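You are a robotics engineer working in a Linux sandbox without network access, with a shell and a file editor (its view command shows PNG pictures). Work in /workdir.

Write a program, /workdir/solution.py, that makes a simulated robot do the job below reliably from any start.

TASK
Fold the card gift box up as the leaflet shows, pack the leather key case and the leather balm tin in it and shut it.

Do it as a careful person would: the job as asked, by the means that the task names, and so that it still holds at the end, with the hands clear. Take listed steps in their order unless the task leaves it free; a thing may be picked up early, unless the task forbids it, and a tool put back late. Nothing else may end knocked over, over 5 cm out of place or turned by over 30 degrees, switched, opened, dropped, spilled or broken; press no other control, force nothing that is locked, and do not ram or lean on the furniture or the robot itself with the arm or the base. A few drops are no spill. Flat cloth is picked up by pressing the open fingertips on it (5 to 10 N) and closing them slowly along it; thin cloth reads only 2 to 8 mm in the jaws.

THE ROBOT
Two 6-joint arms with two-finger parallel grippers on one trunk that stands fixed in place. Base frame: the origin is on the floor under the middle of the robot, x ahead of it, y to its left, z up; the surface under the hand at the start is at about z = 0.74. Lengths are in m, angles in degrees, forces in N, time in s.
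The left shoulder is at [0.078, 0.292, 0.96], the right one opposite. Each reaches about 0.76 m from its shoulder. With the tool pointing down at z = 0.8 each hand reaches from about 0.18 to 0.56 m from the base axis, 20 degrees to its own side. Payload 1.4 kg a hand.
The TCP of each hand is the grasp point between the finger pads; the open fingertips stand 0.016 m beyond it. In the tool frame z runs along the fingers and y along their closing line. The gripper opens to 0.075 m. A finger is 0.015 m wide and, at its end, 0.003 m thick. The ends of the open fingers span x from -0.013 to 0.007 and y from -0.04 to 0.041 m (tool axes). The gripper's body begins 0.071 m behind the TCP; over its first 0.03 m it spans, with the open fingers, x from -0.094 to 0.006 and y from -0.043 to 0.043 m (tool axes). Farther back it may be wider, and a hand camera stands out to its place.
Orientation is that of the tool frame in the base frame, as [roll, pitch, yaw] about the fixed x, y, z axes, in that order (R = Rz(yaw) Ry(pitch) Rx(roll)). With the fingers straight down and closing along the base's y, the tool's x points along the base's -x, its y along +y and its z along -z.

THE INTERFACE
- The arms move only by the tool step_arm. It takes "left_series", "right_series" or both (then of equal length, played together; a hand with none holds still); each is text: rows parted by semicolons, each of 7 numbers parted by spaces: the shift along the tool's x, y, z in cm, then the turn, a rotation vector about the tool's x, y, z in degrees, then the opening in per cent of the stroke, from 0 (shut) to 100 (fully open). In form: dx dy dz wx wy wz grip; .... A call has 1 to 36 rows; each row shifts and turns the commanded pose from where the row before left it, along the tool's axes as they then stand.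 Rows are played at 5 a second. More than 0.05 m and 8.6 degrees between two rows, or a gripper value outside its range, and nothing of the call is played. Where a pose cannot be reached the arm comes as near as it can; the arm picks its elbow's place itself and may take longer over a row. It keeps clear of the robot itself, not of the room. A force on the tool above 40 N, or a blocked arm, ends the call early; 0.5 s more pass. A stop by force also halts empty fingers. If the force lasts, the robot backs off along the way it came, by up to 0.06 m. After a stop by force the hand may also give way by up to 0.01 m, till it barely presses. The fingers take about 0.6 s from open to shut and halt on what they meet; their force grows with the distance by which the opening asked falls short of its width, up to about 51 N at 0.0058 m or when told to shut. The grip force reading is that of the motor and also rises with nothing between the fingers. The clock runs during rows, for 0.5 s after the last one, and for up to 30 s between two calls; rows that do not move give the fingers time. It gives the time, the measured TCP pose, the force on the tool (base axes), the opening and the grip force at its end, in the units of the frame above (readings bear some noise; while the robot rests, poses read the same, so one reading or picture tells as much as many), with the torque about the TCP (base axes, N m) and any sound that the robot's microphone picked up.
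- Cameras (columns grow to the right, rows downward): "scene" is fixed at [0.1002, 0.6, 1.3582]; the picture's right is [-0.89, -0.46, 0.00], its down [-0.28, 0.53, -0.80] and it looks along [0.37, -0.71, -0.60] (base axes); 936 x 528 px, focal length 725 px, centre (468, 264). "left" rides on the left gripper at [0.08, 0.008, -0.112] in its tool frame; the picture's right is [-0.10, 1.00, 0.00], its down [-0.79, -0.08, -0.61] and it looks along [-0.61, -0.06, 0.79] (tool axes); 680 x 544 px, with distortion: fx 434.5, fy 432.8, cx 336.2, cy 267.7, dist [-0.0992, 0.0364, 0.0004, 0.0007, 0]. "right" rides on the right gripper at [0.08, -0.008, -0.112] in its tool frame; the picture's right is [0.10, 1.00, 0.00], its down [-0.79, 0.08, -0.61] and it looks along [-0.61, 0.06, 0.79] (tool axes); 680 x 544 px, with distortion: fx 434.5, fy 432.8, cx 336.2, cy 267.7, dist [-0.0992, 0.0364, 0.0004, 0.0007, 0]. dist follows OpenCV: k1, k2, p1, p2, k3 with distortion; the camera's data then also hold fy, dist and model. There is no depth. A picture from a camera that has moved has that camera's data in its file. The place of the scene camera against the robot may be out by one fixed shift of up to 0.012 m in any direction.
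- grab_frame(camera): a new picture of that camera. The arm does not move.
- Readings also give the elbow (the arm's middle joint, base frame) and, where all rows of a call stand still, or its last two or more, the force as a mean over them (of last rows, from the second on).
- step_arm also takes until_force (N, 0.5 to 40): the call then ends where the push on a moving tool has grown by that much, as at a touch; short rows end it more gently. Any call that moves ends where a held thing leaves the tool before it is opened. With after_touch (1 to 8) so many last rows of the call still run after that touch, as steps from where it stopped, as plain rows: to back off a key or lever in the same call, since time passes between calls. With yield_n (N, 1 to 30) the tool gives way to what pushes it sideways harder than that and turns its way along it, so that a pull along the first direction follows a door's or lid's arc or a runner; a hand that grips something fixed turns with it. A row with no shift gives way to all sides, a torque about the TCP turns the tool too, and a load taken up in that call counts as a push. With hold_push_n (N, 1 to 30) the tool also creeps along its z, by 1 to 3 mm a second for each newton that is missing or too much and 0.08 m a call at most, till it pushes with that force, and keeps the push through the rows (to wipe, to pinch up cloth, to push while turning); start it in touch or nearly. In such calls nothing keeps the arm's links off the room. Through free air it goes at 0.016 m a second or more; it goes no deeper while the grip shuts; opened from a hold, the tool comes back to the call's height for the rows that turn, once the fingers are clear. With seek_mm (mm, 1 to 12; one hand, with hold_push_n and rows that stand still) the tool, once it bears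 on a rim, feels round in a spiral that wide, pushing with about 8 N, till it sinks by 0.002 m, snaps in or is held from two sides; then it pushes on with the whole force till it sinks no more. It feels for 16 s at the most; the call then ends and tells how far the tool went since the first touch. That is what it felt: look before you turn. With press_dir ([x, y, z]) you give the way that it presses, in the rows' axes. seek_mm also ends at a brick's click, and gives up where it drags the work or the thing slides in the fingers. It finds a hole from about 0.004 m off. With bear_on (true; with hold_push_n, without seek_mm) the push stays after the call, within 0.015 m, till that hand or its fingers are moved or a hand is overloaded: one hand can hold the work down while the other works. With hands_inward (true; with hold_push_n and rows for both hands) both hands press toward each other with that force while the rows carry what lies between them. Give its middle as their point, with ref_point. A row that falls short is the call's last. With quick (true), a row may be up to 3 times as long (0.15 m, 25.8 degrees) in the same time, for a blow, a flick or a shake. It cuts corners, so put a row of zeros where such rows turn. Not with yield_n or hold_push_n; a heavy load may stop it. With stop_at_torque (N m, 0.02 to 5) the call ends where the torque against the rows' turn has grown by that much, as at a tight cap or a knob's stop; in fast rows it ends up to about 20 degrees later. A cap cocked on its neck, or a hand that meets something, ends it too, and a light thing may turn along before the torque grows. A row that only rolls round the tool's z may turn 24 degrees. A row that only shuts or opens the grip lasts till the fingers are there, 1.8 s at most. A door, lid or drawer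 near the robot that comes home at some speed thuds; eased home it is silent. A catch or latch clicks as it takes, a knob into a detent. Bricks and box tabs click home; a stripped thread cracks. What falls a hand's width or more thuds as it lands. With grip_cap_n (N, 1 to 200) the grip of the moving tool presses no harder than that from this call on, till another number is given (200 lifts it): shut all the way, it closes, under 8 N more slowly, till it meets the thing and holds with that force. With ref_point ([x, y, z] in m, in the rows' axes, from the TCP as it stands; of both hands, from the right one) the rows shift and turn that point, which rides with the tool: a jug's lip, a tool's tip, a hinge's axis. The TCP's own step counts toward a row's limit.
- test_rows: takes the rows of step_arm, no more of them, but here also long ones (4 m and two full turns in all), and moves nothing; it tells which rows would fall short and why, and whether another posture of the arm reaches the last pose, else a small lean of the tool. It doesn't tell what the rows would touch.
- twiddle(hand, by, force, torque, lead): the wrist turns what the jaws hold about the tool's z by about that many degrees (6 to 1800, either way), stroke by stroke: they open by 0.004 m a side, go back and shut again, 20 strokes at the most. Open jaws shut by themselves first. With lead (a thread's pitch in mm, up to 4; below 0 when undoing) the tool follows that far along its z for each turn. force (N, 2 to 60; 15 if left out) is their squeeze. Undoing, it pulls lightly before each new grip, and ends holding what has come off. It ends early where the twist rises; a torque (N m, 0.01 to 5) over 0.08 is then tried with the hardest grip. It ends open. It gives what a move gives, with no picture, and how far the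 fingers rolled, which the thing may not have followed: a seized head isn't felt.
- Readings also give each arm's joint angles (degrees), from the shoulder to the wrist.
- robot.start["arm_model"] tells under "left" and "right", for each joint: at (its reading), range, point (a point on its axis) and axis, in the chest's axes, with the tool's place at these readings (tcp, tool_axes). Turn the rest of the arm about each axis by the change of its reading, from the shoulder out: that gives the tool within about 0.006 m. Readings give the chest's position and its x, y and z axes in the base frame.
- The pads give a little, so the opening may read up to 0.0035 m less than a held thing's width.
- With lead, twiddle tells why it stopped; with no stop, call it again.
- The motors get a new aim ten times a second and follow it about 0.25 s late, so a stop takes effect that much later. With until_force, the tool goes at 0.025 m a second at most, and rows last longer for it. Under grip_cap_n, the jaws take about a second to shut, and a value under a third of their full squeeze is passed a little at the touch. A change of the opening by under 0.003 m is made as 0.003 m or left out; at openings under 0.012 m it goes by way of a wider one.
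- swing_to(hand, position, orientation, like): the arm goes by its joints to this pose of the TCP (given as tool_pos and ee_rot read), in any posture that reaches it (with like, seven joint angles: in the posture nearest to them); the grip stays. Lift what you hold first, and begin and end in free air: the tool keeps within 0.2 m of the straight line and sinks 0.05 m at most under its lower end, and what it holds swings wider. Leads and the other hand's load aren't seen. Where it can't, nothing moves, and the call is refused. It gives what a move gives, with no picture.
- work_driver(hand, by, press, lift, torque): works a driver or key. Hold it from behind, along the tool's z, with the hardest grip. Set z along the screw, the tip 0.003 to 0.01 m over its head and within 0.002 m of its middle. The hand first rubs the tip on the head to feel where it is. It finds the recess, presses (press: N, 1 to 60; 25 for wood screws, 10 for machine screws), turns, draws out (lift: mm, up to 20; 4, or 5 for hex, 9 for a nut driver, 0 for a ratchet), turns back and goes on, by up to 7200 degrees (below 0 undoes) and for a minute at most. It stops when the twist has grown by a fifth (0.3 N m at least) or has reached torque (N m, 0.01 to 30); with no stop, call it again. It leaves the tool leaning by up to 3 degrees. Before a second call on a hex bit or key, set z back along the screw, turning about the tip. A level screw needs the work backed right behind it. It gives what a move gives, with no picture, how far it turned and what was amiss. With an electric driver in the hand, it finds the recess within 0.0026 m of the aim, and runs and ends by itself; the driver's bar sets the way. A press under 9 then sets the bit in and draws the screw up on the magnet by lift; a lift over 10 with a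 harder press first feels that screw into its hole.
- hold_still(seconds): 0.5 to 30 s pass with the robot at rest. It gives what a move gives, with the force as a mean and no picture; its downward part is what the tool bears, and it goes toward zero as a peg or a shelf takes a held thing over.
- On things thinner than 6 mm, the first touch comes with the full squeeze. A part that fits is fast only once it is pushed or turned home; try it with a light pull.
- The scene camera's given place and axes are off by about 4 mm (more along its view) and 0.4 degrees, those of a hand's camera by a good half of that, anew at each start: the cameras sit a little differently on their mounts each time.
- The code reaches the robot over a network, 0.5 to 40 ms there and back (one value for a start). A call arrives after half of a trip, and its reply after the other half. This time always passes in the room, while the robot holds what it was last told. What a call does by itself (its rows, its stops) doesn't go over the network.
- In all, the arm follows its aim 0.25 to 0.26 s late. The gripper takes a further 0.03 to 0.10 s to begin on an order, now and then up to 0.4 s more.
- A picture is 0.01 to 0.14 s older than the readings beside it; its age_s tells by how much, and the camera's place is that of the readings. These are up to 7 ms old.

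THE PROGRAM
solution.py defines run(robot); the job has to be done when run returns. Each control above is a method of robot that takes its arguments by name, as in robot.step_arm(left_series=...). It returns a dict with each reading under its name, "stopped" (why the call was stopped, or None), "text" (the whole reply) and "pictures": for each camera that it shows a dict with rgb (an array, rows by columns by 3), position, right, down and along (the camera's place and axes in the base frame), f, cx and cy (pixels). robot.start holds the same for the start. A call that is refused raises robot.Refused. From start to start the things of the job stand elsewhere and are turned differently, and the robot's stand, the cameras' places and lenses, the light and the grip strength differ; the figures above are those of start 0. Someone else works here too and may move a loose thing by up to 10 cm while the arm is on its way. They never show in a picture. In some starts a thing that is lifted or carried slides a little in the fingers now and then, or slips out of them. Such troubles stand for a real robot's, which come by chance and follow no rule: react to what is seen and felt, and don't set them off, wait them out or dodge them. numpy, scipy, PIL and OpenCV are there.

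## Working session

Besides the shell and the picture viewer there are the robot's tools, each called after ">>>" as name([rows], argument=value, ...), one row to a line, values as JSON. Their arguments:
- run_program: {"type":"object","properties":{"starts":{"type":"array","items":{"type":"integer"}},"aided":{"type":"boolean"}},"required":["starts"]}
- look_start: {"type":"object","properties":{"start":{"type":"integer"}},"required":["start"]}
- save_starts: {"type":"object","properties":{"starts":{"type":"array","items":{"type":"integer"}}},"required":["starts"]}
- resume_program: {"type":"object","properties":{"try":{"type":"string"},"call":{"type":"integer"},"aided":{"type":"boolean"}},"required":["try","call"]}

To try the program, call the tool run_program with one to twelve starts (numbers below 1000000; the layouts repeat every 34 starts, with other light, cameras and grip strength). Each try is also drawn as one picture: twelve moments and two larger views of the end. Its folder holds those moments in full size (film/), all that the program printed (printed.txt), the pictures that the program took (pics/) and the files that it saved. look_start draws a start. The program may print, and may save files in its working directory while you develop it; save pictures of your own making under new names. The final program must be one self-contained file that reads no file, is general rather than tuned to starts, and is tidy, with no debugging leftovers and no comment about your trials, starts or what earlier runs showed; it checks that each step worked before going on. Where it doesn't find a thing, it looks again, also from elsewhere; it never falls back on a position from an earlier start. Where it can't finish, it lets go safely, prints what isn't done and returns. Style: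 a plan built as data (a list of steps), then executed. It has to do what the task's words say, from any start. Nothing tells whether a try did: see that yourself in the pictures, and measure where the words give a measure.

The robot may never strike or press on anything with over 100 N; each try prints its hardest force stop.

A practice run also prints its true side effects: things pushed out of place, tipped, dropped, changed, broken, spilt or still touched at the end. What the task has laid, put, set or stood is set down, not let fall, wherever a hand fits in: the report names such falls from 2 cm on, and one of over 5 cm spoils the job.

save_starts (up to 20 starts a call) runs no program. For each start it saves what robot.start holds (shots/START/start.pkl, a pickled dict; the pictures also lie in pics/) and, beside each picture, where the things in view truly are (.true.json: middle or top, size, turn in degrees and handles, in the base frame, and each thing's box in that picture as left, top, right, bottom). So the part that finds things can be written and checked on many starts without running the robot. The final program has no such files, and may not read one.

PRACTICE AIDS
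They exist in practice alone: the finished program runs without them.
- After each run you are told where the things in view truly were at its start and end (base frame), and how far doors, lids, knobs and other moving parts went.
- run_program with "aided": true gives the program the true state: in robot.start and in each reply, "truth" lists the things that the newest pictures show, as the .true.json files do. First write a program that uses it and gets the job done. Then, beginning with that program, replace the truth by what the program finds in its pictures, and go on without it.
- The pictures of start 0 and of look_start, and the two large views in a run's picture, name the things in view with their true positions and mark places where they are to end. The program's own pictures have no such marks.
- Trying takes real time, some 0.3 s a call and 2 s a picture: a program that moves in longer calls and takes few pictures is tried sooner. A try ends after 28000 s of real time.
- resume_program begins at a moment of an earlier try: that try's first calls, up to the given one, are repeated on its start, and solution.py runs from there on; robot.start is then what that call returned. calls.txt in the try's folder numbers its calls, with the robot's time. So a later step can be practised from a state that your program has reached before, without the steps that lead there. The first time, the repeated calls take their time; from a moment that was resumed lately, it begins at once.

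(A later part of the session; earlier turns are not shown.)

```bash
cd /workdir; cat src/e_find.py src/g_meet.py
```

```text
# ---------------------------------------------------------------- finding things

Shape = namedtuple('Shape', 'length width height rounding')
THINGS = {'balm tin': Shape(52.0, 52.0, 21.0, 26.0), 'key case': Shape(100.0, 48.0, 20.0, 8.0)}
LEAFLET_WIDTH, LEAFLET_LEAN = 430.0, 30.0

# The table's near and left edges, and the middle of the leaflet's lower edge with x pointing away from the robot.
Table = namedtuple('Table', 'near left leaflet')


def plan_points(pitch, height=0.0):
    x, y = np.meshgrid(np.arange(60, 860, pitch), np.arange(-600, 660, pitch))
    return np.dstack([x, y, np.full_like(x, TABLE + height, float)])


def pale_plan(views, points):
    """The table seen from above: 1 where it is pale, -1 on wood, 0 where the views don't tell."""
    layers = np.array([view.at(view.pale, points) for view in views]) * 2 - 1
    return np.nansum(layers, 0) / np.maximum(np.isfinite(layers).sum(0), 1)


def best_match(layers, points, pattern, yaws, allowed=True):
    """Where, and turned how, the layers of a plan agree best with the weights that pattern(x, y) gives."""
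    pitch, (radius, weights) = points[0, 1, 0] - points[0, 0, 0], pattern
    x, y = np.meshgrid(*[np.arange(-(radius // pitch), radius // pitch + 1) * pitch] * 2)
    best = (-np.inf, None)
    for yaw in yaws:
        kernels = weights(x * cos(yaw) + y * sin(yaw), y * cos(yaw) - x * sin(yaw))
        score = sum(cv2.filter2D(np.nan_to_num(layer).astype(np.float32), -1, kernel.astype(np.float32),
                                 borderType=cv2.BORDER_CONSTANT) for layer, kernel in zip(layers, kernels))
        score = np.where(allowed, score, -np.inf)
        spot = np.unravel_index(score.argmax(), score.shape)
        if score[spot] > best[0]:
            best = (score[spot], on_table(*points[spot][:2], yaw))
    return best


def mean_over(region):
    return region / max(region.sum(), 1)


def beyond_blank(x, y):
    """How far points of the box's frame lie outside the flat blank; below 0 inside."""
    blank = np.zeros((800, 800), np.uint8)
    for outline in OUTLINES.values():
        cv2.fillPoly(blank, [np.int32(outline[:, :2] + 400)], 1)
    blank = cv2.morphologyEx(blank, cv2.MORPH_CLOSE, np.ones((7, 7), np.uint8))
    depth = cv2.distanceTransform(1 - blank, cv2.DIST_L2, 3) - cv2.distanceTransform(blank, cv2.DIST_L2, 3)
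    return sample(depth, np.dstack([x, y]) + 400)


def blank_weights(x, y):
    beyond = beyond_blank(x, y)
    return [mean_over(beyond < 0) + mean_over((beyond < 0) & (beyond > -30)) - 2 * mean_over((beyond > 0) & (beyond < 30))]


def leaflet_weights(x, y):
    face = (x > 0) & (x < 50) & (abs(y) < LEAFLET_WIDTH / 2)
    return [mean_over(face) - mean_over((x > -35) & (x < 12) & (abs(y) < LEAFLET_WIDTH / 2 + 45) & ~face)]


def case_weights(x, y):
    from_seam = np.maximum(abs(x) - 45, abs(y) - 18.5)
    return [0.35 * (mean_over(from_seam < -3) - mean_over(abs(from_seam - 28) < 4)),
            0.65 * (mean_over(abs(from_seam) < 1.6) - mean_over(abs(abs(from_seam) - 6) < 2))]


def tin_weights(x, y):
    radius = np.hypot(x, y)
    return [0.8 * (mean_over(radius < 21.5) - mean_over((radius > 23) & (radius < 33)))]


def find_blank(views):
    """The flat blank, roughly, from cameras that may look some degrees off. None if it doesn't show."""
    points = plan_points(6)
    plan = pale_plan(views, points)
    score, place = best_match([plan], points, (330, blank_weights), range(0, 360, 6))
    if score < 1.0:
        return None
    ends = [Box(place @ shift(z=CARD / 2) @ turn(Z, flip, np.array([0, 52, 0.0]))) for flip in (0, 180)]
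    return max(ends, key=lambda box: sum(fit_box(view, box, (0.01, 0.01), (15, 5), {}, FAR_SEARCH).share**2
                                         for view in views))


def find_table(views, blank):
    """The table's edges and the leaflet, with the flat blank left out. None if they don't show."""
    points = plan_points(4)
    plan = pale_plan(views, points) * (beyond_blank(*carry(inv(blank.place), points)[..., :2].transpose(2, 0, 1)) > 22)
    x, y = points[0, :, 0], points[:, 0, 1]
    near = x[np.cumsum(plan[abs(y) < 380].sum(0) * (x < 480)).argmax()]
    left = y[np.cumsum(-plan[:, (x > near + 30) & (x < near + 300)].sum(1) - 0.1).argmax()]
    allowed = (points[..., 0] > near + 250) & (abs(points[..., 1]) < 350)
    score, leaflet = best_match([plan], points, (270, leaflet_weights), range(-24, 25, 2), allowed)
    return Table(near, left, leaflet) if score > 0.9 else None


def find_thing(view, name, table, height=0.0):
    """The key case or the tin in a picture, and how well it matches, from 0 to 1."""
    points = plan_points(2, THINGS[name].height + height)
    allowed = (points[..., 0] > table.near) & (points[..., 1] < table.left) & (to_leaflet(table, points) > 15)
    if name == 'balm tin':
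        label = cv2.morphologyEx(ramp(-view.redness, 0.45, 0.65), cv2.MORPH_CLOSE, np.ones((17, 17), np.uint8))
        return best_match([view.at(label, points)], points, (40, tin_weights), [0], allowed)
    bright = cv2.morphologyEx(np.log(view.light + 3), cv2.MORPH_TOPHAT, np.ones((11, 11), np.uint8))
    layers = [view.at(layer, points) for layer in (ramp(view.redness, 0.04, 0.2), ramp(bright, 0.1, 0.5))]
    rough = yaw_of(best_match(layers, points, (92, case_weights), range(0, 180, 6), allowed)[1])
    return best_match(layers, points, (92, case_weights), rough + np.arange(-3, 4, 1.5), allowed)


def to_leaflet(table, points):
    """How far points lie from the leaflet; below 0 behind its face."""
    x, y, z = np.moveaxis(carry(inv(table.leaflet), points), -1, 0)
    ahead, beside = z * sin(LEAFLET_LEAN) - x * cos(LEAFLET_LEAN), abs(y) - LEAFLET_WIDTH / 2 - 25
    return np.where(beside > 0, np.hypot(np.maximum(ahead, 0), beside), ahead)


def to_thing(name, place, points):
    """How far points lie from the key case or the tin, seen from above."""
    length, width, _, rounding = THINGS[name]
    beyond = np.abs(carry(inv(place), points)[:, :2]) - np.array([length, width]) / 2 + rounding
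    return norm(np.maximum(beyond, 0), axis=1) - rounding


class Silhouette:
    """Rates a box by how well it covers what is pale on the table, and no wood, in a picture."""

    SCALE = 4

    def __init__(self, view, table, things):
        rows, columns = np.array(view.hidden.shape) // self.SCALE
        pixels = (np.dstack(np.meshgrid(np.arange(columns), np.arange(rows))) + 0.5) * self.SCALE - 0.5
        rays, eye = view.rays(pixels), view.camera[:3, 3]
        ground = eye + rays * ((TABLE - eye[2]) / np.minimum(rays[..., 2], -0.02))[..., None]
        on_wood = ((ground[..., 0] > table.near + 12) & (ground[..., 1] < table.left - 15) & (ground[..., 1] > -560)
                   & (carry(inv(table.leaflet), ground)[..., 0] < -15))
        shown = sample(view.hidden, pixels, 1) == 0
        for name, place in things.items():
            shown &= norm(np.cross(carry(place, 10 * Z) - eye, rays), axis=-1) > THINGS[name].length / 2 + 12
        pale = cv2.resize(view.pale, (columns, rows), interpolation=cv2.INTER_AREA)
        self.view, self.votes = view, np.float32((pale * on_wood - (1 - pale)) * shown)

    def cover(self, box):
        mask, outlines = np.zeros(self.votes.shape, np.uint8), box.outlines()
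        pixels = ((self.view.project(np.vstack(outlines)) + 0.5) / self.SCALE - 0.5).clip(-2000, 2000)
        for polygon in np.split(np.int32(pixels * 16), np.cumsum([len(outline) for outline in outlines])[:-1]):
            cv2.fillPoly(mask, [polygon], 1, shift=4)
        return mask

    def score(self, box):
        return float((self.votes * self.cover(box)).sum())

    def misfit(self, box):
        """The share of the box, and of what is pale, that lies well off the other."""
        cover = self.cover(box) > 0
        wrong = np.uint8(np.where(cover, self.votes < -0.5, self.votes > 0.5))
        return cv2.erode(wrong, np.ones((3, 3), np.uint8)).sum() / max((self.votes > 0.5).sum(), 1500)


def rim_votes(view, box):
    """For each point of the box's outlines that should show, how well it meets an edge in the picture."""
    edges = visible_edges(view, box, view.camera)
    if not len(edges.owner):
        return np.zeros(1)
    least = np.full(len(edges.owner), 0.12)
    offset, found = nearest_edges(np.log(view.light + 8), view.hidden, edges.pixels, edges.normals, 8, least < 0, least)
    return found * np.exp(-(offset / 5)**2) - 0.25


def search_box(view, silhouette, box, spread, names, rng):
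    """The box that covers the silhouette best; spread is that of its x, y and turn and of the named creases."""
    middle = carry(inv(box.place), box.corners().mean(0)) * (1, 1, 0)

    def state(x):
        x = x * spread
        return box.at(box.place @ shift(x[0], x[1]) @ turn(Z, x[2], middle)).bent(
            {name: min(max(box.angles[name] + by, 0), 102) for name, by in zip(names, x[3:])})

    def merit(x):
        return silhouette.score(state(x)) - 12 * np.log1p(x**2).sum()

    best, scatter = np.zeros(len(spread)), np.eye(len(spread)) * 3
    for _ in range(10):
        tries = np.vstack([best, rng.multivariate_normal(best, scatter, 70)])
        tries = tries[np.argsort([-merit(x) for x in tries])[:12]]
        scatter = 0.25 * scatter + 0.75 * (tries - best).T @ (tries - best) / len(tries)
        best = tries[:6].mean(0)
    for k in range(3, len(spread)):
        reach = min(3 * spread[k], 60) // 4
        tries = [best + np.eye(len(spread))[k] * by / spread[k] for by in np.arange(-reach, reach + 1) * 4]
        best = max(tries, key=lambda x: merit(x) + 3 * rim_votes(view, state(x)).sum())
    return state(best)


def track_box(view, silhouette, box, place_spread, angle_spreads):
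    """Searches about the box as it was known for the one that the picture shows, in more ways while few edges are met."""
    names, rng, fits = list(angle_spreads), np.random.default_rng(0), []
    for of_place, of_angles in ((1, 1), (0.25, 2), (1, 0.3), (1.5, 2), (0.6, 1.5)):
        spread = np.r_[np.array([place_spread[0], *place_spread]) * of_place, np.array([*angle_spreads.values()]) * of_angles]
        found = search_box(view, silhouette, box, spread, names, rng)
        fits.append(fit_box(view, found, (3, 1), (0.7, 0.2), dict.fromkeys(names, 3.0), (12, 8, 5, 3, 3)))
        fits += [fit_box(view, start, (8, 3), (0.7, 0.2), dict.fromkeys(names, 8.0), (20, 12, 8, 5, 3, 3))
                 for start in [box.at(found.place), found.at(box.place)] + [box] * (len(fits) == 1)]
        scores = np.array([(silhouette.score(fit.box), rim_votes(view, fit.box).sum()) for fit in fits])
        scores = scores / np.maximum(scores.max(0), (500, 60))
        best = fits[np.argmax([fit.share for fit in fits] + scores @ (5, 0.8))].box
        if rim_votes(view, best).mean() > 0.4 and silhouette.misfit(best) < 0.02:
            break
    return best
# ---------------------------------------------------------------- how a hand meets the card

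KEPT = 0.595            # a crease keeps this share of the angle at which it is held
BACK_RESTS = 42.0       # the back wall keeps less, under the weight of the lid
AJAR = 145.0            # how far the lid has swung from flat while its flap is bent in
TUCKED = 110.0          # how far the flap is then bent
LID_HINGE = np.array([0, 66.5, 51.5])
SIDES, FRONT = ('side+', 'side-'), ('front', 'top', 'inner')
ROLLED_IN = dict.fromkeys(FRONT + SIDES + ('front ear+', 'front ear-'), 90.0)


def length_of(name):
    """How far a panel stands out from its crease."""
    return ((np.array(PANELS[name].outline) - PANELS[name].hinge) @ PANELS[name].out).max()


def steps(start, end, step):
    return np.linspace(start, end, int(abs(end - start) / step) + 2)[1:]


def ways_across(dips, alongs=(0,)):
    """Ways to set the fingers across a crease: the hand's heading and dip, and the place along the crease."""
    return [(heading, dip, along) for dip in dips for along in alongs for heading in (0, 180)]


def at_crease(frame, how, roll, out, up):
    """The hand with its fingers across a crease, rolled about it; up counts from the card's top."""
    heading, dip, along = how
    return (frame @ shift(along, out, up + CARD / 2 + 5 * sin(abs(dip))) @ turn(X, roll)
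            @ hand_pose((0, 0, 0), heading, dip))


def by_faces(frame, how, angle, grip=25.0):
    """The hand that holds a panel by its faces, with the fingertips at grip from the crease."""
    heading, dip, along = how
    return frame @ turn(X, angle - 90) @ hand_pose((along, 0, grip), heading, dip)


def by_wall(box, name, how):
    """The hand that holds a side or the double front wall from above."""
    if name == 'front':
        return by_faces(box.crease(name) @ shift(y=-3.5), how, 90, 16)
    return by_faces(box.crease(name), how, box.angles[name], 30)


def fits_in(name, how):
    """Whether the inner finger of a hand that holds a wall so stays clear of the panels at the wall's ends."""
    box = Box(np.eye(4), ROLLED_IN)
    x, _, z = carry(inv(box.crease(name)) @ by_wall(box, name, how), filled(FINGER)).T
    return abs(x[z < 58]).max() < (76 if name == 'front' else 54)


def bending(frame, how, angle, peak, grip, length):
    """Pose, gap and push of the hand that bends a panel over.

    Where the hand cannot lean as far as the peak, the fingers part and the upper one presses on.
    """
    lean = min(angle - 90, 62 if peak < 150 else 50)
    gap = CARD + (length - grip + 5) * sin(angle - 90 - lean)
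    T = frame @ turn(X, angle) @ shift(how[2], grip, -CARD / 2) @ turn(X, lean - angle) @ shift(y=-gap / 2)
    push = np.interp(angle - 90 - lean, (0, 12), (5, 12))
    return T @ hand_pose((0, 0, 0), *how[:2]), gap if angle > 91 + lean else 0.0, -push * frame[:3, 2]


def folding(box, name, how, peak):
    """The outermost poses of a hand that folds a flat panel up."""
    frame, length = box.crease(name), length_of(name)
    return [at_crease(frame, how, -2.3, length - 26, 25), bending(frame, how, peak + 2, peak, length - 18, length)[0],
            at_crease(frame, how, 20, 17, 11), by_faces(frame, how, 87, length + 15)]


def by_top_edge(box, name, how, angle, lift=0.0):
    """The hand that holds an upright ear from above."""
    heading, dip = how[:2]
    frame = box.crease(name)
    up = np.sign(frame[2, 0])
    return frame @ turn(X, angle) @ shift(up * (4 + lift), 40) @ turn(Y, 90 * up) @ hand_pose((0, 0, 0), 90 + heading, dip)


def standing(box, spot, heading, dip, lift=0.0):
    """The hand with its fingertips standing on a spot of the flat card."""
    return hand_pose(carry(box.place, (*spot, CARD / 2 + lift + 5 * sin(abs(dip)))), heading, dip)


def rolling(box, how, front, over, off=0.0):
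    """Pose, gap and push of the hand whose upper finger raises the front wall and rolls its upper part over.

    The lower finger then backs the front wall from outside.
    """
    frame = box.crease('front')
    panel = box.bent({'front': front, 'top': over / 2, 'inner': over / 2}).panels()['inner']
    touch = (0, -np.interp(over, (20, 90, 115, 150), (160, 156, 159, 171)),
             -CARD / 2 - off - 18 * sin(max(50 - front - over, 0)))
    _, out, up = carry(inv(frame) @ panel, touch)
    lean = np.interp(front + over, (20, 90, 150, 180, 210, 240), (50, 40, 38, 26, 14, 0))
    out, up = out + np.interp(over, (60, 120), (3, 0)), max(up - CARD / 2, -1)
    if over > 60:
        gap = np.clip((54 * cos(front) + np.interp(over, (60, 80, 105), (20, 16, 2)) - out) / cos(lean), 0, 62)
    else:
        gap = np.interp(up, (20, 70), (0, 60))
    T = at_crease(frame, how, -lean, out + gap / 2 * cos(lean), up - gap / 2 * sin(lean))
    push = panel[:3, 2] * np.interp(over, (15, 40), (2, 6))
    push = push * (1, 1, 0) * np.interp(over, (70, 100), (1, 0)) + Z * min(push[2], np.interp(over, (90, 120), (9, -2)))
    return T, gap, push


def behind_wall(box, how, off=0.0):
    """The hand whose shut fingers push the back wall from outside, just under the lid."""
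    wall = box.panels()['back']
    lean = np.interp(90 - np.degrees(np.arcsin(np.clip(wall[2, 2], -1, 1))), (50, 90), (62, 35))
    return (pose(carry(wall, (how[2], 104, -CARD / 2 - 2.5 - off))) @ turn(Z, yaw_of(box.place)) @ turn(X, -lean)
            @ hand_pose((0, 0, 0), *how[:2]))


def on_lid(box, how, swung, off=0.0):
    """The hand whose shut fingers push the lid from behind, when it has swung so far from flat."""
    lid = box.bent({'back': min(swung, 90), 'lid': max(swung - 90, 0)}).panels()['lid']
    _, out, up = carry(inv(box.crease('back')) @ lid, (0, 192, -CARD - off))
    return at_crease(box.crease('back'), how, -np.interp(swung, (50, 90, 150, 180), (58, 45, 38, 34)), out, up - CARD / 2)


def at_front(box, how, y, z, lean):
    """The hand that leans out over the front wall, its shut fingertips at y and z of the box."""
    return at_crease(box.crease('front'), how, -lean, PANELS['front'].hinge[1] - y, z - CARD / 2)


def at_flap(box, how, swung, bent, off=0.0):
    """The hand whose shut fingers bear on the flap's edge, the fingertips a little under it."""
    flap = box.bent({'back': 90, 'lid': swung - 90, 'flap': bent}).panels()['flap']
    _, y, z = carry(inv(box.place) @ flap, (0, 283.5, -CARD / 2))
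    lean = np.interp(bent, (70, TUCKED), (0, 18))
    return at_front(box, how, y - 4 - off + 11 * sin(lean), z - 11, lean)


def around(place, how, lift=0.0):
    """The hand with its fingers around a thing: how gives its turn against the thing, its dip and its roll."""
    askew, dip, roll = how
    return hand_pose(place[:3, 3] + (5 + 5 * sin(abs(dip)) + 35 * sin(abs(roll)) + lift) * Z, yaw_of(place) + askew, dip, roll)


def lies_between(start, goal):
    """The ways in which the box lies as it slides, turns and tips from one lie to another."""
    middle = (0, 50, 0)
    spin, tilt = wrap(yaw_of(goal.place) - yaw_of(start.place)), goal.tilt - start.tilt
    run = carry(goal.place, middle) - carry(start.place, middle)
    lies = []
    for share in steps(0, 1, 1 / max(norm(run) / 18, abs(spin) / 5, abs(tilt) / 5, 2)):
        place = pose(run * share) @ turn(Z, spin * share, carry(start.place, middle)) @ start.place
        lies.append(start.at(place @ turn(X, -start.tilt - tilt * share, np.array([0, 66.5, -CARD / 2])), 'base'))
    return lies[:-1] + [goal]


def lies_near(box, goal, slack):
    run, spin = apart(box.place @ shift(y=50), goal.place @ shift(y=50))
    return run < slack and spin < slack / 3 and box.resting == goal.resting
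```

```bash
cd /workdir; cat src/f_job.py; cat tmp/pr.py
```

```text
# ---------------------------------------------------------------- the workplace

PLATE = (np.array([-100, -470, 780]), np.array([130, 470, 880]))      # under the robot's shoulders
PLACE_SPREAD = np.array([15, 15, 3.0])
SIGHT = unit((-0.4, 0, 0.92))           # in the tool's axes, the middle of what the fingers leave free of a picture
OVERVIEWS = [((300, 330, 1000), 190, 8), ((300, 150, 1000), 180, 5), ((390, 130, 990), 100, 10)]
MISFIT = 0.1                            # a box that fits a picture worse than this is not the one it shows
STANDING = ('side+', 'side-', 'back', 'wing+', 'wing-', 'flap')         # panels that nothing holds where they were folded to

Stance = namedtuple('Stance', 'arm q bend')
Sight = namedtuple('Sight', 'stance camera whiten')


def sights_of(views, blank):
    """Where the cameras were against the flat blank, and how surely, in the views that show it well."""
    model_doubt = np.diag([0.5] * 3 + [0.1] * 3)**2
    fits = [(view, fit_box(view, blank, (0.01, 0.01), (15, 5), {}, FAR_SEARCH)) for view in views]
    return [Sight(view.stance, inv(blank.place) @ fit.camera, inv(np.linalg.cholesky(fit.scatter[3:9, 3:9] + model_doubt)))
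            for view, fit in fits if fit.share > 0.62]


def fit_flaws(arms, sights, place):
    """Finds the arms' flaws. Returns the blank's place and how badly the sights agree."""
    def placed(x):
        return place @ shift(x[-3], x[-2]) @ turn(Z, x[-1])

    def misses(x):
        parts = []
        for (arm, q, bend), camera, whiten in sights:
            flaws = x[15 * arms.index(arm):][:15]
            parts.append(whiten @ untwist(inv(placed(x) @ camera) @ arm.pose_at(q, bend, flaws) @ arm.mount(flaws)))
        return np.r_[np.ravel(parts), x / np.r_[np.tile(FLAW_SPREAD, len(arms)), PLACE_SPREAD]]

    x = np.zeros(15 * len(arms) + 3)
    miss = misses(x)
    slopes = np.array([(misses(step) - miss) / 1e-3 for step in np.eye(len(x)) * 1e-3]).T
    for round_ in range(6):
        weight = np.ones(len(miss)) if round_ < 2 else 1 / np.sqrt(1 + (miss / 2.5)**2)
        x = x - np.linalg.lstsq(slopes * weight[:, None], miss * weight, rcond=None)[0]
        miss = misses(x)
    for i, arm in enumerate(arms):
        arm.flaws = x[15 * i:][:15]
        arm.aim = arm.aim._replace(pose=arm.pose_at(arm.goal))
    return placed(x), np.sqrt(np.mean(miss[:-len(x)]**2))


def between_arms(left, right):
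    """How much room is left between the arms, with the hands at these poses."""
    clouds = []
    for side, T in (('left', left), ('right', right)):
        parts = arm_parts(side, T, 20)
        clouds.append([np.vstack(parts[:2]), np.vstack([filled(part) for part in parts[2:6]]),
                       np.vstack([filled(part) for part in parts[6:]])])
    needed = ((20, 28, 40), (28, 40, 45), (40, 45, 45))
    return min(cKDTree(ours).query(theirs)[0].min() - needed[i][k]
               for i, ours in enumerate(clouds[0]) for k, theirs in enumerate(clouds[1]))


def looking(side, point, height, *how):
    """The hand, so high over the table, whose camera has the point well in view."""
    T = hand_pose((0, 0, TABLE + height), *how)
    eye, sight = (T @ lens_mount(side))[:3, 3], T[:3, :3] @ SIGHT
    return shift(*(point - eye - sight * (point[2] - eye[2]) / sight[2])[:2]) @ T


def homeward(arm, point):
    return bearing(*(shoulder(arm.side) - point)[:2])


class Bench:
    """The robot at its table, with what it knows of the things on it."""

    def __init__(self, robot):
        self.rig = Rig(robot)
        self.left, self.right = self.rig.left, self.rig.right
        self.box, self.table, self.things = None, None, {}
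        self.attempt = 0

    def other(self, arm):
        return self.right if arm is self.left else self.left

    def room(self, arm, T, gap=STROKE):
        """How much room, in mm or degrees, a pose leaves to the arm's limits, the robot, the table and the leaflet."""
        q, margin = arm.joints_for(T)
        if margin < 0:
            return margin
        parts = arm_parts(arm.side, T, gap)
        points = np.vstack([filled(part) for part in parts[2:6]] + parts[:2] + parts[7:])
        read = carry(link_poses(arm.side, q)[-1] @ inv(T), points)
        plate = norm(np.maximum(np.maximum(PLATE[0] - read, read - PLATE[1]), 0), axis=1).min() - 34
        off = read - shoulder(arm.side)
        plate = min(plate, np.hypot(norm(off[:, :2], axis=1), np.maximum(off[:, 2] - 40, 0) * 1.5).min() - 85)
        leaflet = to_leaflet(self.table, points).min() - 10 if self.table else np.inf
        return min(2 * margin, plate, leaflet, 2 * (np.vstack(parts[2:])[:, 2].min() - TABLE - 6))

    def roomiest(self, arm, options, poses_for, beside=(), enough=12.0):
        """The first option whose poses leave enough room, else the one that leaves the most; and that room.

        beside lists poses that the other hand takes meanwhile.
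        """
        best, most = None, -np.inf
        for option in options:
            least = np.inf
            for T in poses_for(option):
                least = min(least, self.room(arm, T))
                for U in beside:
                    if least > most:
                        least = min(least, between_arms(*((T, U) if arm is self.left else (U, T))))
                if least <= most:
                    break
            if least > most:
                best, most = option, least
            if most >= enough:
                break
        return best, most

    def choose(self, arm, options, poses_for, beside=(), enough=12.0):
        option, room = self.roomiest(arm, options, poses_for, beside, enough)
        if room < 0:
            raise Failure('the %s hand cannot reach there' % arm.side)
        return option

    def over(self, arm, T, height):
        """The pose lifted to a height above the table, and drawn in or out as far as the reach asks."""
        rise = max(TABLE + height - T[2, 3], 0)
        inward = unit((shoulder(arm.side) - T[:3, 3]) * (1, 1, 0))
        poses = [pose(rise * (Z + share * inward)) @ T for share in (0, 0.15, -0.15, 0.3, -0.3, 0.5)]
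        return max(poses, key=lambda U: min(self.room(arm, U), 10))

    def travel(self, arm, T, gap=None):
        """A way that rises, swings over what stands on the table and comes down on T."""
        way, height = Way(arm), max(100, self.box.top + 35) if self.box else 230
        way.to(self.over(arm, way.last.pose, height), push=0 * Z)
        return way.swing(self.over(arm, T, height), gap).to(T)

    def park(self, *arms):
        homes = {arm: hand_pose((230, 450 * SIGN[arm.side], 950), 180 + 40 * SIGN[arm.side]) for arm in arms}
        ways = [self.travel(arm, T) for arm, T in homes.items() if apart(arm.aim.pose, T)[0] > 30]
        if ways:
            self.rig.play(*ways)
        for arm in arms:
            self.rig.realign(arm)

    def hover(self, arm, point, heading=None, height=135.0):
        """Parks the other hand and brings this one's camera over a point, turned as near to heading as it reaches."""
        heading = homeward(arm, point) if heading is None else heading
        height = max(height, self.box.top + 30)
        options = [(heading + by, dip) for by in (0, 25, -25, 50, -50, 90, -90, 135, -135, 180) for dip in (0, 12, 24, 36)]
        how = self.choose(arm, options, lambda how: [looking(arm.side, point, height, *how)])
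        self.park(self.other(arm))
        self.rig.play(self.travel(arm, looking(arm.side, point, height, *how), STROKE).wait(2), grip_cap_n=SQUEEZE)
        self.rig.realign(arm)

    def view(self, arm):
        view = View(self.rig.picture(arm.side), arm.pose @ arm.mount())
        view.stance = Stance(arm, arm.q, arm.bend)
        own = hand_parts(arm.side, arm.gap)[:3] + [block((9,), (-62, 62), (-105, -80))]
        view.hide([carry(arm.pose, part) for part in own], 12)
        other = self.other(arm)
        view.hide(arm_parts(other.side, other.pose, other.gap), 15)
        return view

    def overview(self):
        """Pictures of the whole table from both hands, from other places at each attempt."""
        arms, views = (self.left, self.right), []
        aside = np.array([(0, 0, 0), (50, 0, -10), (-25, 40, 0), (70, 60, -15)])[self.attempt % 4]
        for tip, heading, dip in OVERVIEWS:
            self.rig.play(*[self.travel(arm, hand_pose((tip + aside) * (1, SIGN[arm.side], 1), heading * SIGN[arm.side], dip),
                                        0).wait(2) for arm in arms])
            views += [self.view(arm) for arm in arms]
        return views

    def survey_poses(self, arm, count=8):
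        """Poses as unlike as can be from which the hand's camera sees the blank."""
        rng, middle, found = np.random.default_rng(1 + self.attempt), carry(self.box.place, (0, 30, 0)), []
        for _ in range(1500):
            how = homeward(arm, middle) + rng.uniform(-110, 110), rng.uniform(-30, 35), rng.uniform(-35, 35)
            if hand_pose((0, 0, 0), *how)[2, :3] @ SIGHT < -0.55:
                T = looking(arm.side, middle + np.r_[rng.uniform(-60, 60, 2), 0], rng.uniform(85, 140), *how)
                if self.room(arm, T) > 25:
                    found.append(T)
            if len(found) == 50:
                break
        if len(found) < count:
            raise Failure('the %s hand cannot look at the blank' % arm.side)
        joints = np.array([arm.joints_for(T)[0] for T in found])
        scaled, picks = joints / joints.std(0), [int(joints[:, 5].argmin())]
        while len(picks) < count:
            picks.append(int(norm(scaled[:, None] - scaled[picks], axis=2).min(1).argmax()))
        return [found[i] for i in sorted(picks, key=lambda i: joints[i, 5])]

    def calibrate(self, sights, overview):
        """Learns from the sights where the hands truly are, and then where the blank, the table and the leaflet lie."""
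        if len(sights) < 2:
            raise Failure('the blank does not show well')
        place, miss = fit_flaws([self.left, self.right], sights, self.box.place)
        for view in overview:
            arm, q, bend = view.stance
            view.camera = arm.pose_at(q, bend) @ arm.mount()
        self.box = Box(place)
        self.table = find_table(overview, self.box)
        if self.table is None:
            raise Failure('the leaflet does not show')
        return miss

    def survey(self):
        """Finds everything on the table, and calibrates the arms by looking at the flat blank from many sides."""
        self.box = None
        overview = self.overview()
        self.box = find_blank(overview)
        if self.box is None:
            raise Failure('the blank does not show')
        sights = sights_of(overview, self.box)
        self.calibrate(sights, overview)
        for arm in (self.right, self.left):
            self.park(self.other(arm))
            views = []
            for T in self.survey_poses(arm):
                self.rig.play((Way(arm).swing(T) if views else self.travel(arm, T, STROKE)).wait(2))
                views.append(self.view(arm))
            more = sights_of(views, self.box)
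            if len(more) < 5:
                raise Failure('the blank does not show well')
            sights += more
            arm.lens = lens_offset(views, arm.side, arm.gap)
        if self.calibrate(sights, overview) > 2.5:
            raise Failure('the views of the blank disagree')
        for name in THINGS:
            score, place = max((find_thing(view, name, self.table) for view in overview), key=lambda match: match[0])
            if score > 0.28:
                self.things[name] = place

    def find(self, name, height=0.0):
        """Looks for a thing from near by: where it was last seen, then all over the table."""
        points = [self.things.pop(name)[:3, 3]] if name in self.things else []
        points += [np.array([self.table.near + x, y, TABLE]) for y in (300, 130, 400, -40) for x in (110, 260)]
        for _ in range(len(points) + 3):
            point = points.pop(0)
            self.hover(self.left, point)
            score, place = find_thing(self.view(self.left), name, self.table, height)
            if score > 0.4 and norm((place[:3, 3] - point)[:2]) < 70:
                self.things[name] = place
                return place
            if score > 0.33 and norm((place[:3, 3] - point)[:2]) > 30:
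                points.insert(0, place[:3, 3])
            else:
                points.append(point)
        raise Failure('the %s does not show' % name)

    def look(self, arm, boxes, spread, creases):
        """Searches a hand's picture about each of the boxes. Takes the best find if it fits, and tells whether."""
        view = self.view(arm)
        silhouette = Silhouette(view, self.table, self.things)
        seen = max((track_box(view, silhouette, box, spread, creases) for box in boxes), key=silhouette.score)
        if silhouette.misfit(seen) > MISFIT / 4:
            more = {name: 12.0 for name in STANDING if seen.angles[name] > 20} | creases
            other = track_box(view, silhouette, seen, (15, 5), more)
            if silhouette.misfit(other) < silhouette.misfit(seen) / 3:
                seen, creases = other, more
        if silhouette.misfit(seen) > MISFIT or silhouette.score(seen) < 500:
            return False
        news = {name: seen.angles[name] - self.box.angles[name] for name in creases}
        self.box = seen.bent({name: self.box.angles[name] + by * ramp(abs(by), 0, 16) for name, by in news.items()})
        return True

    def inspect(self, arm, creases=(), heading=None, doubt=12.0, alike=()):
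        """Measures where the box lies and how far the named creases are bent; alike lists other likely sets of angles."""
        def middle():
            return np.mean([self.box.middle] + [carry(self.box.panels()[name], OUTLINES[name].mean(0)) for name in creases], 0)

        self.hover(arm, middle(), heading, 155)
        if not self.look(arm, [self.box.bent(angles) for angles in ({}, *alike)], (10, 3), dict.fromkeys(creases, doubt)):
            self.relocate(creases, arm)
            self.hover(arm, middle(), heading, 155)
            self.look(arm, [self.box], (10, 3), dict.fromkeys(creases, doubt))

    def relocate(self, creases, first):
        """Looks for the box from high up and from several sides, in case it was moved or has tipped."""
        middle = self.box.corners().mean(0)
        restings = ('base', 'back') if 20 < self.box.angles['back'] < 70 else ('base',)
        for reach in (0, 100, -100):
            for arm in (first, self.other(first)):
                self.hover(arm, middle + reach * SIGN[arm.side] * Y, height=220)
                if self.look(arm, [self.box.at(self.box.place, resting) for resting in restings], (35, 10),
                             dict.fromkeys(creases, 30.0)):
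                    return
        raise Failure('the box does not show as it should')


import glob,re,numpy as np,sys
rows=[]
for d in sorted(glob.glob('runs/05[3-9]_start*')):
    L=open(d+'/log.txt').read().split('\n');near=None;step='';how=''
    for i,l in enumerate(L):
        m=re.search(r'table \[(\d+)',l)
        if m: near=int(m[1])
        if l.startswith('STEP'): step=l[5:].split(' call')[0]
        if 'chose grip' in l: how=' '.join(l.split()[2:])
        m=re.search(r'prise:14 ([RL])\[(-?\d+) (-?\d+) (-?\d+)\] a\S+ \S+ \S+ F\[(\S+) (\S+) (\S+)\] g(\S+)/\d+ \| (\d+) (-?\d+) (\d+)(B?)',l)
        if m:
            x,y=int(m[2]),int(m[3]);X,yaw=int(m[9]),np.radians(int(m[11]));g=float(m[8])
            if step=='fold the flap': y+=g/2
            else: x+=np.sign(x)*g/2
            out=X+x*np.cos(yaw)-y*np.sin(yaw)-near
            nxt=[k for k in L[i+1:i+8]];stop=''
            for k in nxt:
                if 'STOP' in k: stop=re.sub(r'.*row (\d+).*?: the (\w+).*',r'row \1 \2',k)
                elif stop and 'prise' in k: stop+=' '+k.split()[1];break
                if 'prise:34' in k: break
            rows.append((out,d[5:],step,how,int(m[7]),stop))
rows.sort()
print(len(rows))
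for r in rows:
    if r[0]<32 or r[5] and 'held' not in r[5]: print('%4.0f %s %s %s F%d %s'%(r[0],r[1],r[2][5:],r[3],r[4],r[5]))
```

```bash
cd /workdir; python3 tmp/pr.py | grep -v "near wing\|flap" | grep "056\|057\|055"; for s in 106 108 119; do grep -h "table \[" runs/057_start$s/log.txt | head -1 | cut -c1-200; done; grep -n "^ *10[789] \|STOP" runs/057_start119/log.txt | cut -c1-600 | head; ls runs/057_start119 runs/057_start119/pics | head -40
```

```text
 -33 055_start61 the other side up R (180, 20, -25) room 18 F25 
 -31 055_start65 the other side up R (180, 10, -25) room 27 F20 
 -27 055_start58 the other side up R (180, 20, 0) room 25 F24 
 -24 055_start40 the other side up R (180, 20, 0) room 25 F25 
 -22 055_start38 the other side up R (180, 20, 0) room 25 F25 
  -4 056_start99 the other side up R (180, 20, 0) room 25 F24 
  -2 057_start127 the other side up R (180, 20, 0) room 25 F24 
   1 056_start74 the other side up R (180, 20, 0) room 25 F24 row 6 force prise:17
   1 056_start72 the other side up R (180, 20, 0) room 25 F25 
   1 056_start95 the other side up R (180, 30, 0) room 18 F25 
   2 057_start106 the other side up R (180, 20, 0) room 24 F21 
   3 056_start67 the other side up R (180, 20, 0) room 24 F25 
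   4 056_start92 the other side up R (180, 20, 0) room 25 F25 
   4 057_start112 the other side up R (180, 20, 0) room 25 F23 
   4 056_start95 the other side up R (180, 30, 0) room 18 F25 
   4 057_start106 the other side up R (180, 20, 0) room 23 F23 row 1 force prise:17
   4 056_start99 the other side up R (180, 20, 0) room 25 F23 
   4 056_start74 the other side up R (180, 20, 0) room 25 F23 
   5 057_start127 the other side up R (180, 20, 0) room 25 F24 
   5 056_start78 the other side up R (180, 20, 0) room 25 F23 row 2 force prise:17
   6 057_start108 the other side up R (180, 20, 0) room 25 F25 row 5 force prise:17
   6 056_start93 the other side up R (180, 20, 0) room 24 F25 row 3 force prise:17
   6 056_start72 the other side up R (180, 20, 0) room 25 F21 row 3 force prise:17
   6 056_start78 the other side up R (180, 20, 0) room 25 F21 
   6 056_start72 the other side up R (180, 20, 0) room 24 F22 row 3 force prise:17
   6 056_start67 the other side up R (180, 20, 0) room 23 F24 
   8 055_start39 the other side up R (180, 10, 0) room 22 F25 
  12 056_start93 the other side up R (180, 20, 0) room 23 F22 
  12 056_start93 the other side up R (180, 20, 0) room 23 F22 
  13 057_start119 the other side up R (180, 20, 0) room 25 F23 
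  14 057_start108 the other side up R (180, 20, 0) room 25 F22 
  19 057_start111 the other side up R (180, 10, 0) room 23 F24 
  20 057_start114 the other side up R (180, 10, 25) room 18 F24 
  22 057_start119 the other side up R (180, 20, 25) room 25 F26 row 6 force prise:17
  24 057_start120 the other side up R (180, 20, 25) room 25 F25 
  24 057_start104 one side up R (180, 20, 0) room 25 F25 
 273 056_start93 one side up R (0, 30, 0) room 18 F24 row 18 arm prise:25
 288 056_start94 one side up R (0, 30, -25) room 18 F21 row 19 arm prise:25
 369 055_start62 one side up R (0, 30, 0) room 18 F23 row 19 arm prise:25
  9 calibrated 5 miss 1.20 482 -186 176 table [332 492 724 -264 14] line 400 gauge [3 -5] -0.7 lens [0. 0. 0.] [0. 0. 0.]
  9 calibrated 5 miss 1.19 500 -202 212 table [328 448 756 -252 10] line 400 gauge [7 2] 0.7 lens [0. 0. 0.] [0. 0. 0.]
  9 calibrated 6 miss 1.10 443 -11 175 table [288 600 668 -20 2] line 400 gauge [8 -3] 0.7 lens [0. 0. 0.] [0. 0. 0.]
55:  108 prise:14 R[110 -18 1] a[1 -7 0] F[0 2 26] g74.8/0 | 410 -31 137  
56:   STOP 109 stopped in row 6 (right hand): the force on the tool passed its limit at 40 N (the readings are from after the stop); the commanded pose is now the me
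57:  109 prise:17 R[108 -22 5] a[-1 0 0] F[4 2 25] g62.9/0 | 409 -30 137  
148:   STOP 228 stopped in row 20 (left hand): the held thing left the tool; the commanded pose is now the measured one
runs/057_start119:
calls.txt
film
film.png
log.txt
pics
printed.txt
solution.py
state_0.pkl
state_146.pkl
state_173.pkl
state_204.pkl
state_220.pkl
state_237.pkl
state_246.pkl
state_264.pkl
state_287.pkl
state_311.pkl
state_339.pkl
state_346.pkl
state_356.pkl
state_371.pkl
state_383.pkl
state_400.pkl
state_43.pkl
state_55.pkl
state_64.pkl
state_98.pkl
views

runs/057_start119/pics:
000_left.json
000_left.png
000_right.json
000_right.png
000_scene.json
000_scene.png
002_left.json
002_left.png
003_right.json
```

```bash
cd /workdir; cat src/z_dev.py; cat dev/all.py; cat dev/dry.sh
```

```text
# ================================================================ development only
import pickle, sys, os, time, traceback
np.set_printoptions(precision=1, suppress=True, linewidth=200)
LOG=open('log.txt','w')
def log(*a): print(*a,file=LOG,flush=True)
_print=print
def print(*a,**k):
    _print(*a,**k)
    if not k: _print('PRINT',*a,file=LOG,flush=True)
TRUE={'front':'front wall','top':'wall top','inner':'inner wall','back':'back wall','lid':'lid','flap':'lid flap'}
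for _k,_w in(('+','right'),('-','left')): TRUE.update({'side'+_k:_w+' side','front ear'+_k:_w+' front ear','back ear'+_k:_w+' back ear','wing'+_k:_w+' lid wing'})
SHORT={n:(''.join(w[0] for w in n.split())+n[-1] if ' ' in n else n[0]+n[-1] if n[-1] in '+-' else n[:2]) for n in TRUE}
class Spy:
    def __init__(s,robot):
        s.robot=robot;s.calls=0;s.truth={};s.fresh={};s.start=robot.start;s.Refused=robot.Refused;s.t=0;s.take(robot.start);s.gauge=np.eye(4);s.shown={}
    def take(s,r):
        if 'truth' in r:
            s.fresh={t['name'].replace('card gift box ',''):t for t in r['truth']};s.truth.update(s.fresh)
        s.t=r.get('t',s.t)
    def __getattr__(s,n):
        def f(**k):
            r=getattr(s.robot,n)(**k);s.calls+=1;s.take(r)
            if n=='step_arm' and r['stopped']: log('   STOP',s.calls,r['stopped'][:150])
            if n!='grab_frame':
                for line in r['text'].split('\n'):
                    if any(w in line.lower() for w in('click','thud','sound','short','crack','heard','reach')): log('   TEXT',s.calls,line[:200])
            return r
        return f
def true_box(spy):
    T=spy.truth;b=T['card gift box'];A={n:T[t]['now'] for n,t in TRUE.items() if t in T}
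    if b['tilt']>25 and A.get('back',0)>20 and 'lid' in T and T['lid']['pivot'][2]<.748:
        N=[n for n in('back','lid','flap','wing+','wing-') if TRUE[n] in spy.fresh] or['back','lid']
        P=np.array([T[TRUE[n]]['pivot'][:2] for n in N])*1000;Q=np.array([{'lid':(0,117.6),'wing+':(82,179.3),'wing-':(-82,179.3)}.get(n,PANELS[n].hinge) for n in N],float)
        ax=T[TRUE[N[0]]]['axis'];y0=bearing(*ax[:2])+{'wing+':90,'wing-':-90}.get(N[0],0);p,q=P-P.mean(0),Q-Q.mean(0)
        yaw=bearing((p*q).sum()+3000*cos(y0),(q[:,0]*p[:,1]-q[:,1]*p[:,0]).sum()+3000*sin(y0))
        return Box(spy.gauge@box_at(*(P.mean(0)-turn(Z,yaw)[:2,:2]@Q.mean(0)),yaw),A,'back')
    P=[np.array(b['centre'][:2])*1000];Q=[(0,0)]
    for n in('side+','side-','front','back'):
        t=spy.fresh.get(TRUE[n])
        if t and 'card gift box' in spy.fresh: P.append(np.array(t['pivot'][:2])*1000);Q.append(PANELS[n].hinge)
    P,Q=np.array(P),np.array(Q,float);p,q=P-P.mean(0),Q-Q.mean(0)
    yaw=bearing((p*q).sum()+3000*cos(b['yaw']),(q[:,0]*p[:,1]-q[:,1]*p[:,0]).sum()+3000*sin(b['yaw']))
    c=P.mean(0)-turn(Z,yaw)[:2,:2]@Q.mean(0)
    return Box(spy.gauge@box_at(*c,yaw),A)
def true_thing(spy,n):
    t=spy.truth.get('leather '+n);return t and spy.gauge@pose(np.array(t['centre'])*1000)@turn(Z,t['yaw'])
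def aided(spy): return 'card gift box' in spy.truth
def where(box): return '%.0f %.0f %.0f%s'%(*box.place[:2,3],yaw_of(box.place)%360,'B'*(box.resting=='back'))
def angs(box,names): return ' '.join('%s=%.0f'%(SHORT[n],box.angles[n]) for n in names)
def v3(v): return '[%s]'%' '.join('%.0f'%x for x in np.round(v)+0)
def caller():
    f=sys._getframe(2);return '%s:%d'%(f.f_code.co_name,f.f_lineno-f.f_code.co_firstlineno)
def note(tag,*arms):
    spy=JOB.rig.robot
    if not aided(spy) and JOB.box is None: return
    t=true_box(spy) if aided(spy) else JOB.box;B=inv(t.place);b=spy.truth.get('card gift box',{})
    ch=[n for n,a in t.angles.items() if abs(a-spy.shown.get(n,0))>1.5];spy.shown.update({n:t.angles[n] for n in ch})
    log(' ',spy.calls,tag,*['%s%s a%s F%s g%.1f/%.0f'%(a.side[0].upper(),v3(carry(B,a.pose[:3,3])),v3(B[:3,:3]@(a.aim.pose-a.pose)[:3,3]),v3(B[:3,:3]@a.force),a.gap,a.squeeze) for a in arms],'|',where(t),angs(t,ch),'tilt%s'%b['tilt'] if b.get('tilt') else '')
_play=Rig.play
def _logged(self,*ways,**o):
    c=caller()
    try: return _play(self,*ways,**o)
    finally:
        if c.split(':')[0] not in('park','hover','settle','overview','survey'): note(c,*[w.arm for w in ways])
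Rig.play=_logged
_find_thing=find_thing
def find_thing(view,name,table,height=0.0):
    s,P=_find_thing(view,name,table,height);spy=JOB.rig.robot;T=true_thing(spy,name)
    if caller().startswith('find'): log(' ',spy.calls,'find',name,'%.2f'%s,v3(P[:2,3]),'%.0f'%yaw_of(P),*([] if T is None else['err',v3((P-T)[:2,3]),'%.0f'%(wrap(2*(yaw_of(P)-yaw_of(T)))/2*(name[0]=='k')),'z%.0f'%T[2,3]]))
    return s,P
_track=track_box
def track_box(view,sil,box,spread,creases):
    fit=_track(view,sil,box,spread,creases);spy=JOB.rig.robot;b=fit;extra=[]
    if aided(spy):
        t=true_box(spy);m=(0,190*(t.resting=='back'),0);extra=['| err',v3(carry(inv(t.place)@b.place,m)[:2]-m[:2]),'%.1f'%wrap(yaw_of(b.place)-yaw_of(t.place)),angs(t,creases),'m%.3f'%sil.misfit(t),'B'*(t.resting=='back')]
    log(' ',spy.calls,'look',view.stance.arm.side[0].upper(),'m%.3f s%.0f'%(sil.misfit(b),sil.score(b)),where(b),angs(b,creases),*extra)
    return fit
class Dev(Job):
    def view(self,arm):
        v=Job.view(self,arm);spy=self.rig.robot
        os.makedirs('views',exist_ok=True);t=true_box(spy) if aided(spy) else None
        pickle.dump(dict(view={k:x for k,x in v.__dict__.items() if k not in('light','stance','pale','redness')},true=t and(t.place,t.angles,t.resting),prior=(self.box.place,dict(self.box.angles),self.box.resting) if self.box else None,table=self.table and tuple(self.table),things=dict(self.things)),open('views/%03d.pkl'%spy.calls,'wb'))
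        return v
    def calibrate(self,sights,overview):
        miss=Job.calibrate(self,sights,overview);spy=self.rig.robot;extra=[]
        if aided(spy):
            spy.gauge=np.eye(4);spy.gauge=self.box.place@inv(true_box(spy).place);extra=['gauge',v3((self.box.place-inv(spy.gauge)@self.box.place)[:2,3]),'%.1f'%yaw_of(spy.gauge)]
        log(' ',spy.calls,'calibrated',len(sights),'miss %.2f'%miss,where(self.box),'table',v3([*self.table[:2],*self.table.leaflet[:2,3],yaw_of(self.table.leaflet)]),'line %.0f'%self.line,*extra,'lens',self.left.lens,self.right.lens)
        return miss
    def choose(self,arm,options,poses_for,beside=(),enough=12.0):
        o,r=self.roomiest(arm,options,poses_for,beside,enough);c=caller()
        if not c.startswith('hover') or r<12: log('   chose',c,arm.side[0].upper(),re.sub(r'np.\w+\(|(\.\d+\)?)','',str(o)).replace('\n','')[:40],'room %.0f'%r)
        if r<0: raise Failure('the %s hand cannot reach there'%arm.side)
        return o
    def carry_out(self,step):
        save(step.what);return Job.carry_out(self,step)
def plain(o):
    if isinstance(o,Box): return('BOX',o.place,o.angles,o.resting)
    if isinstance(o,Table): return('TABLE',*o)
    return o
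def save(tag):
    spy=JOB.rig.robot
    d=dict(arms={s:dict(a.__dict__,aim=tuple(a.aim)) for s,a in JOB.rig.arms.items()},job={k:plain(v) for k,v in JOB.__dict__.items() if k not in('rig','left','right')},calls=spy.calls,truth=spy.truth,gauge=spy.gauge,what=tag)
    pickle.dump(d,open('state_%d.pkl'%spy.calls,'wb'));log('STEP',tag,'call',spy.calls,'t=%.0f'%spy.t,time.strftime('%H:%M:%S'))
def begin(robot,run_dir=None,call=None):
    global JOB
    spy=Spy(robot);JOB=Dev(spy);JOB.first=0
    if run_dir:
        d=pickle.load(open('/workdir/runs/%s/state_%d.pkl'%(run_dir,call),'rb'))
        for s,a in d['arms'].items(): JOB.rig.arms[s].__dict__.update(a,aim=Aim(*a['aim']))
        for k,v in d['job'].items():
            if k in('left','right'): continue
            if isinstance(v,tuple) and len(v) and isinstance(v[0],str): v=Box(*v[1:]) if v[0]=='BOX' else Table(*v[1:]) if v[0]=='TABLE' else v
            setattr(JOB,k,v)
        spy.calls=d['calls'];spy.truth=d['truth']|spy.truth;spy.gauge=d.get('gauge',np.eye(4))
        JOB.first=next((i for i,s in enumerate(PLAN) if s.what==d.get('what')),0)
    return JOB
def go(j,last=99):
    for step in PLAN[j.first:last]:
        if not j.carry_out(step): log('GAVE UP',step.what);return
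    save('end' if last>=len(PLAN) else PLAN[last].what)
    if last>=len(PLAN): j.withdraw();log('DONE',*([angs(true_box(j.rig.robot),TRUE)] if aided(j.rig.robot) else[]))
def run(robot):
    try: experiment(robot)
    except Exception: log(traceback.format_exc())
RESUME={908:('050_start2',388),836:('050_start1',358),861:('050_start9',369),896:('050_start24',382)}
def experiment(robot):
    global ATTEMPTS
    t=robot.start['t'];near=[v for k,v in RESUME.items() if abs(k-t)<2]
    ATTEMPTS=4
    assert near or t<1
    go(begin(robot,*(near[0] if near else())))
#!/bin/bash
cd /workdir; L=${@:-$(seq 0 33)}; echo $L | tr ' ' '\n' | xargs -P2 -I{} sh -c 'python3 dev/fake.py {} > /tmp/fake_{}.txt 2>&1'
for i in $L; do grep -v 'settle:' /tmp/fake_$i.txt | tail -n +2 | sed -E "s/!! [0-9]+ /!! /; s/, [0-9]+, [0-9]+\)/)/g; s/^ +//; s/$/ @$i/"; done | python3 -c "
import sys,collections,re
D=collections.OrderedDict()
for l in sys.stdin:
    t,n=l.strip().rsplit('@',1);m=re.search(r'\((-?\d+)(?=\)|, .(left|right))|room (-?\d+)',t);v=m and(m[1] or m[3])
    k=t if not m else t[:m.start()]+t[m.end():];D.setdefault(k,[]).append(n+(':'+v if v else ''))
for k,v in D.items(): print(k[:130],' '.join(v[:12]),'...%d'%len(v) if len(v)>12 else '')"
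```

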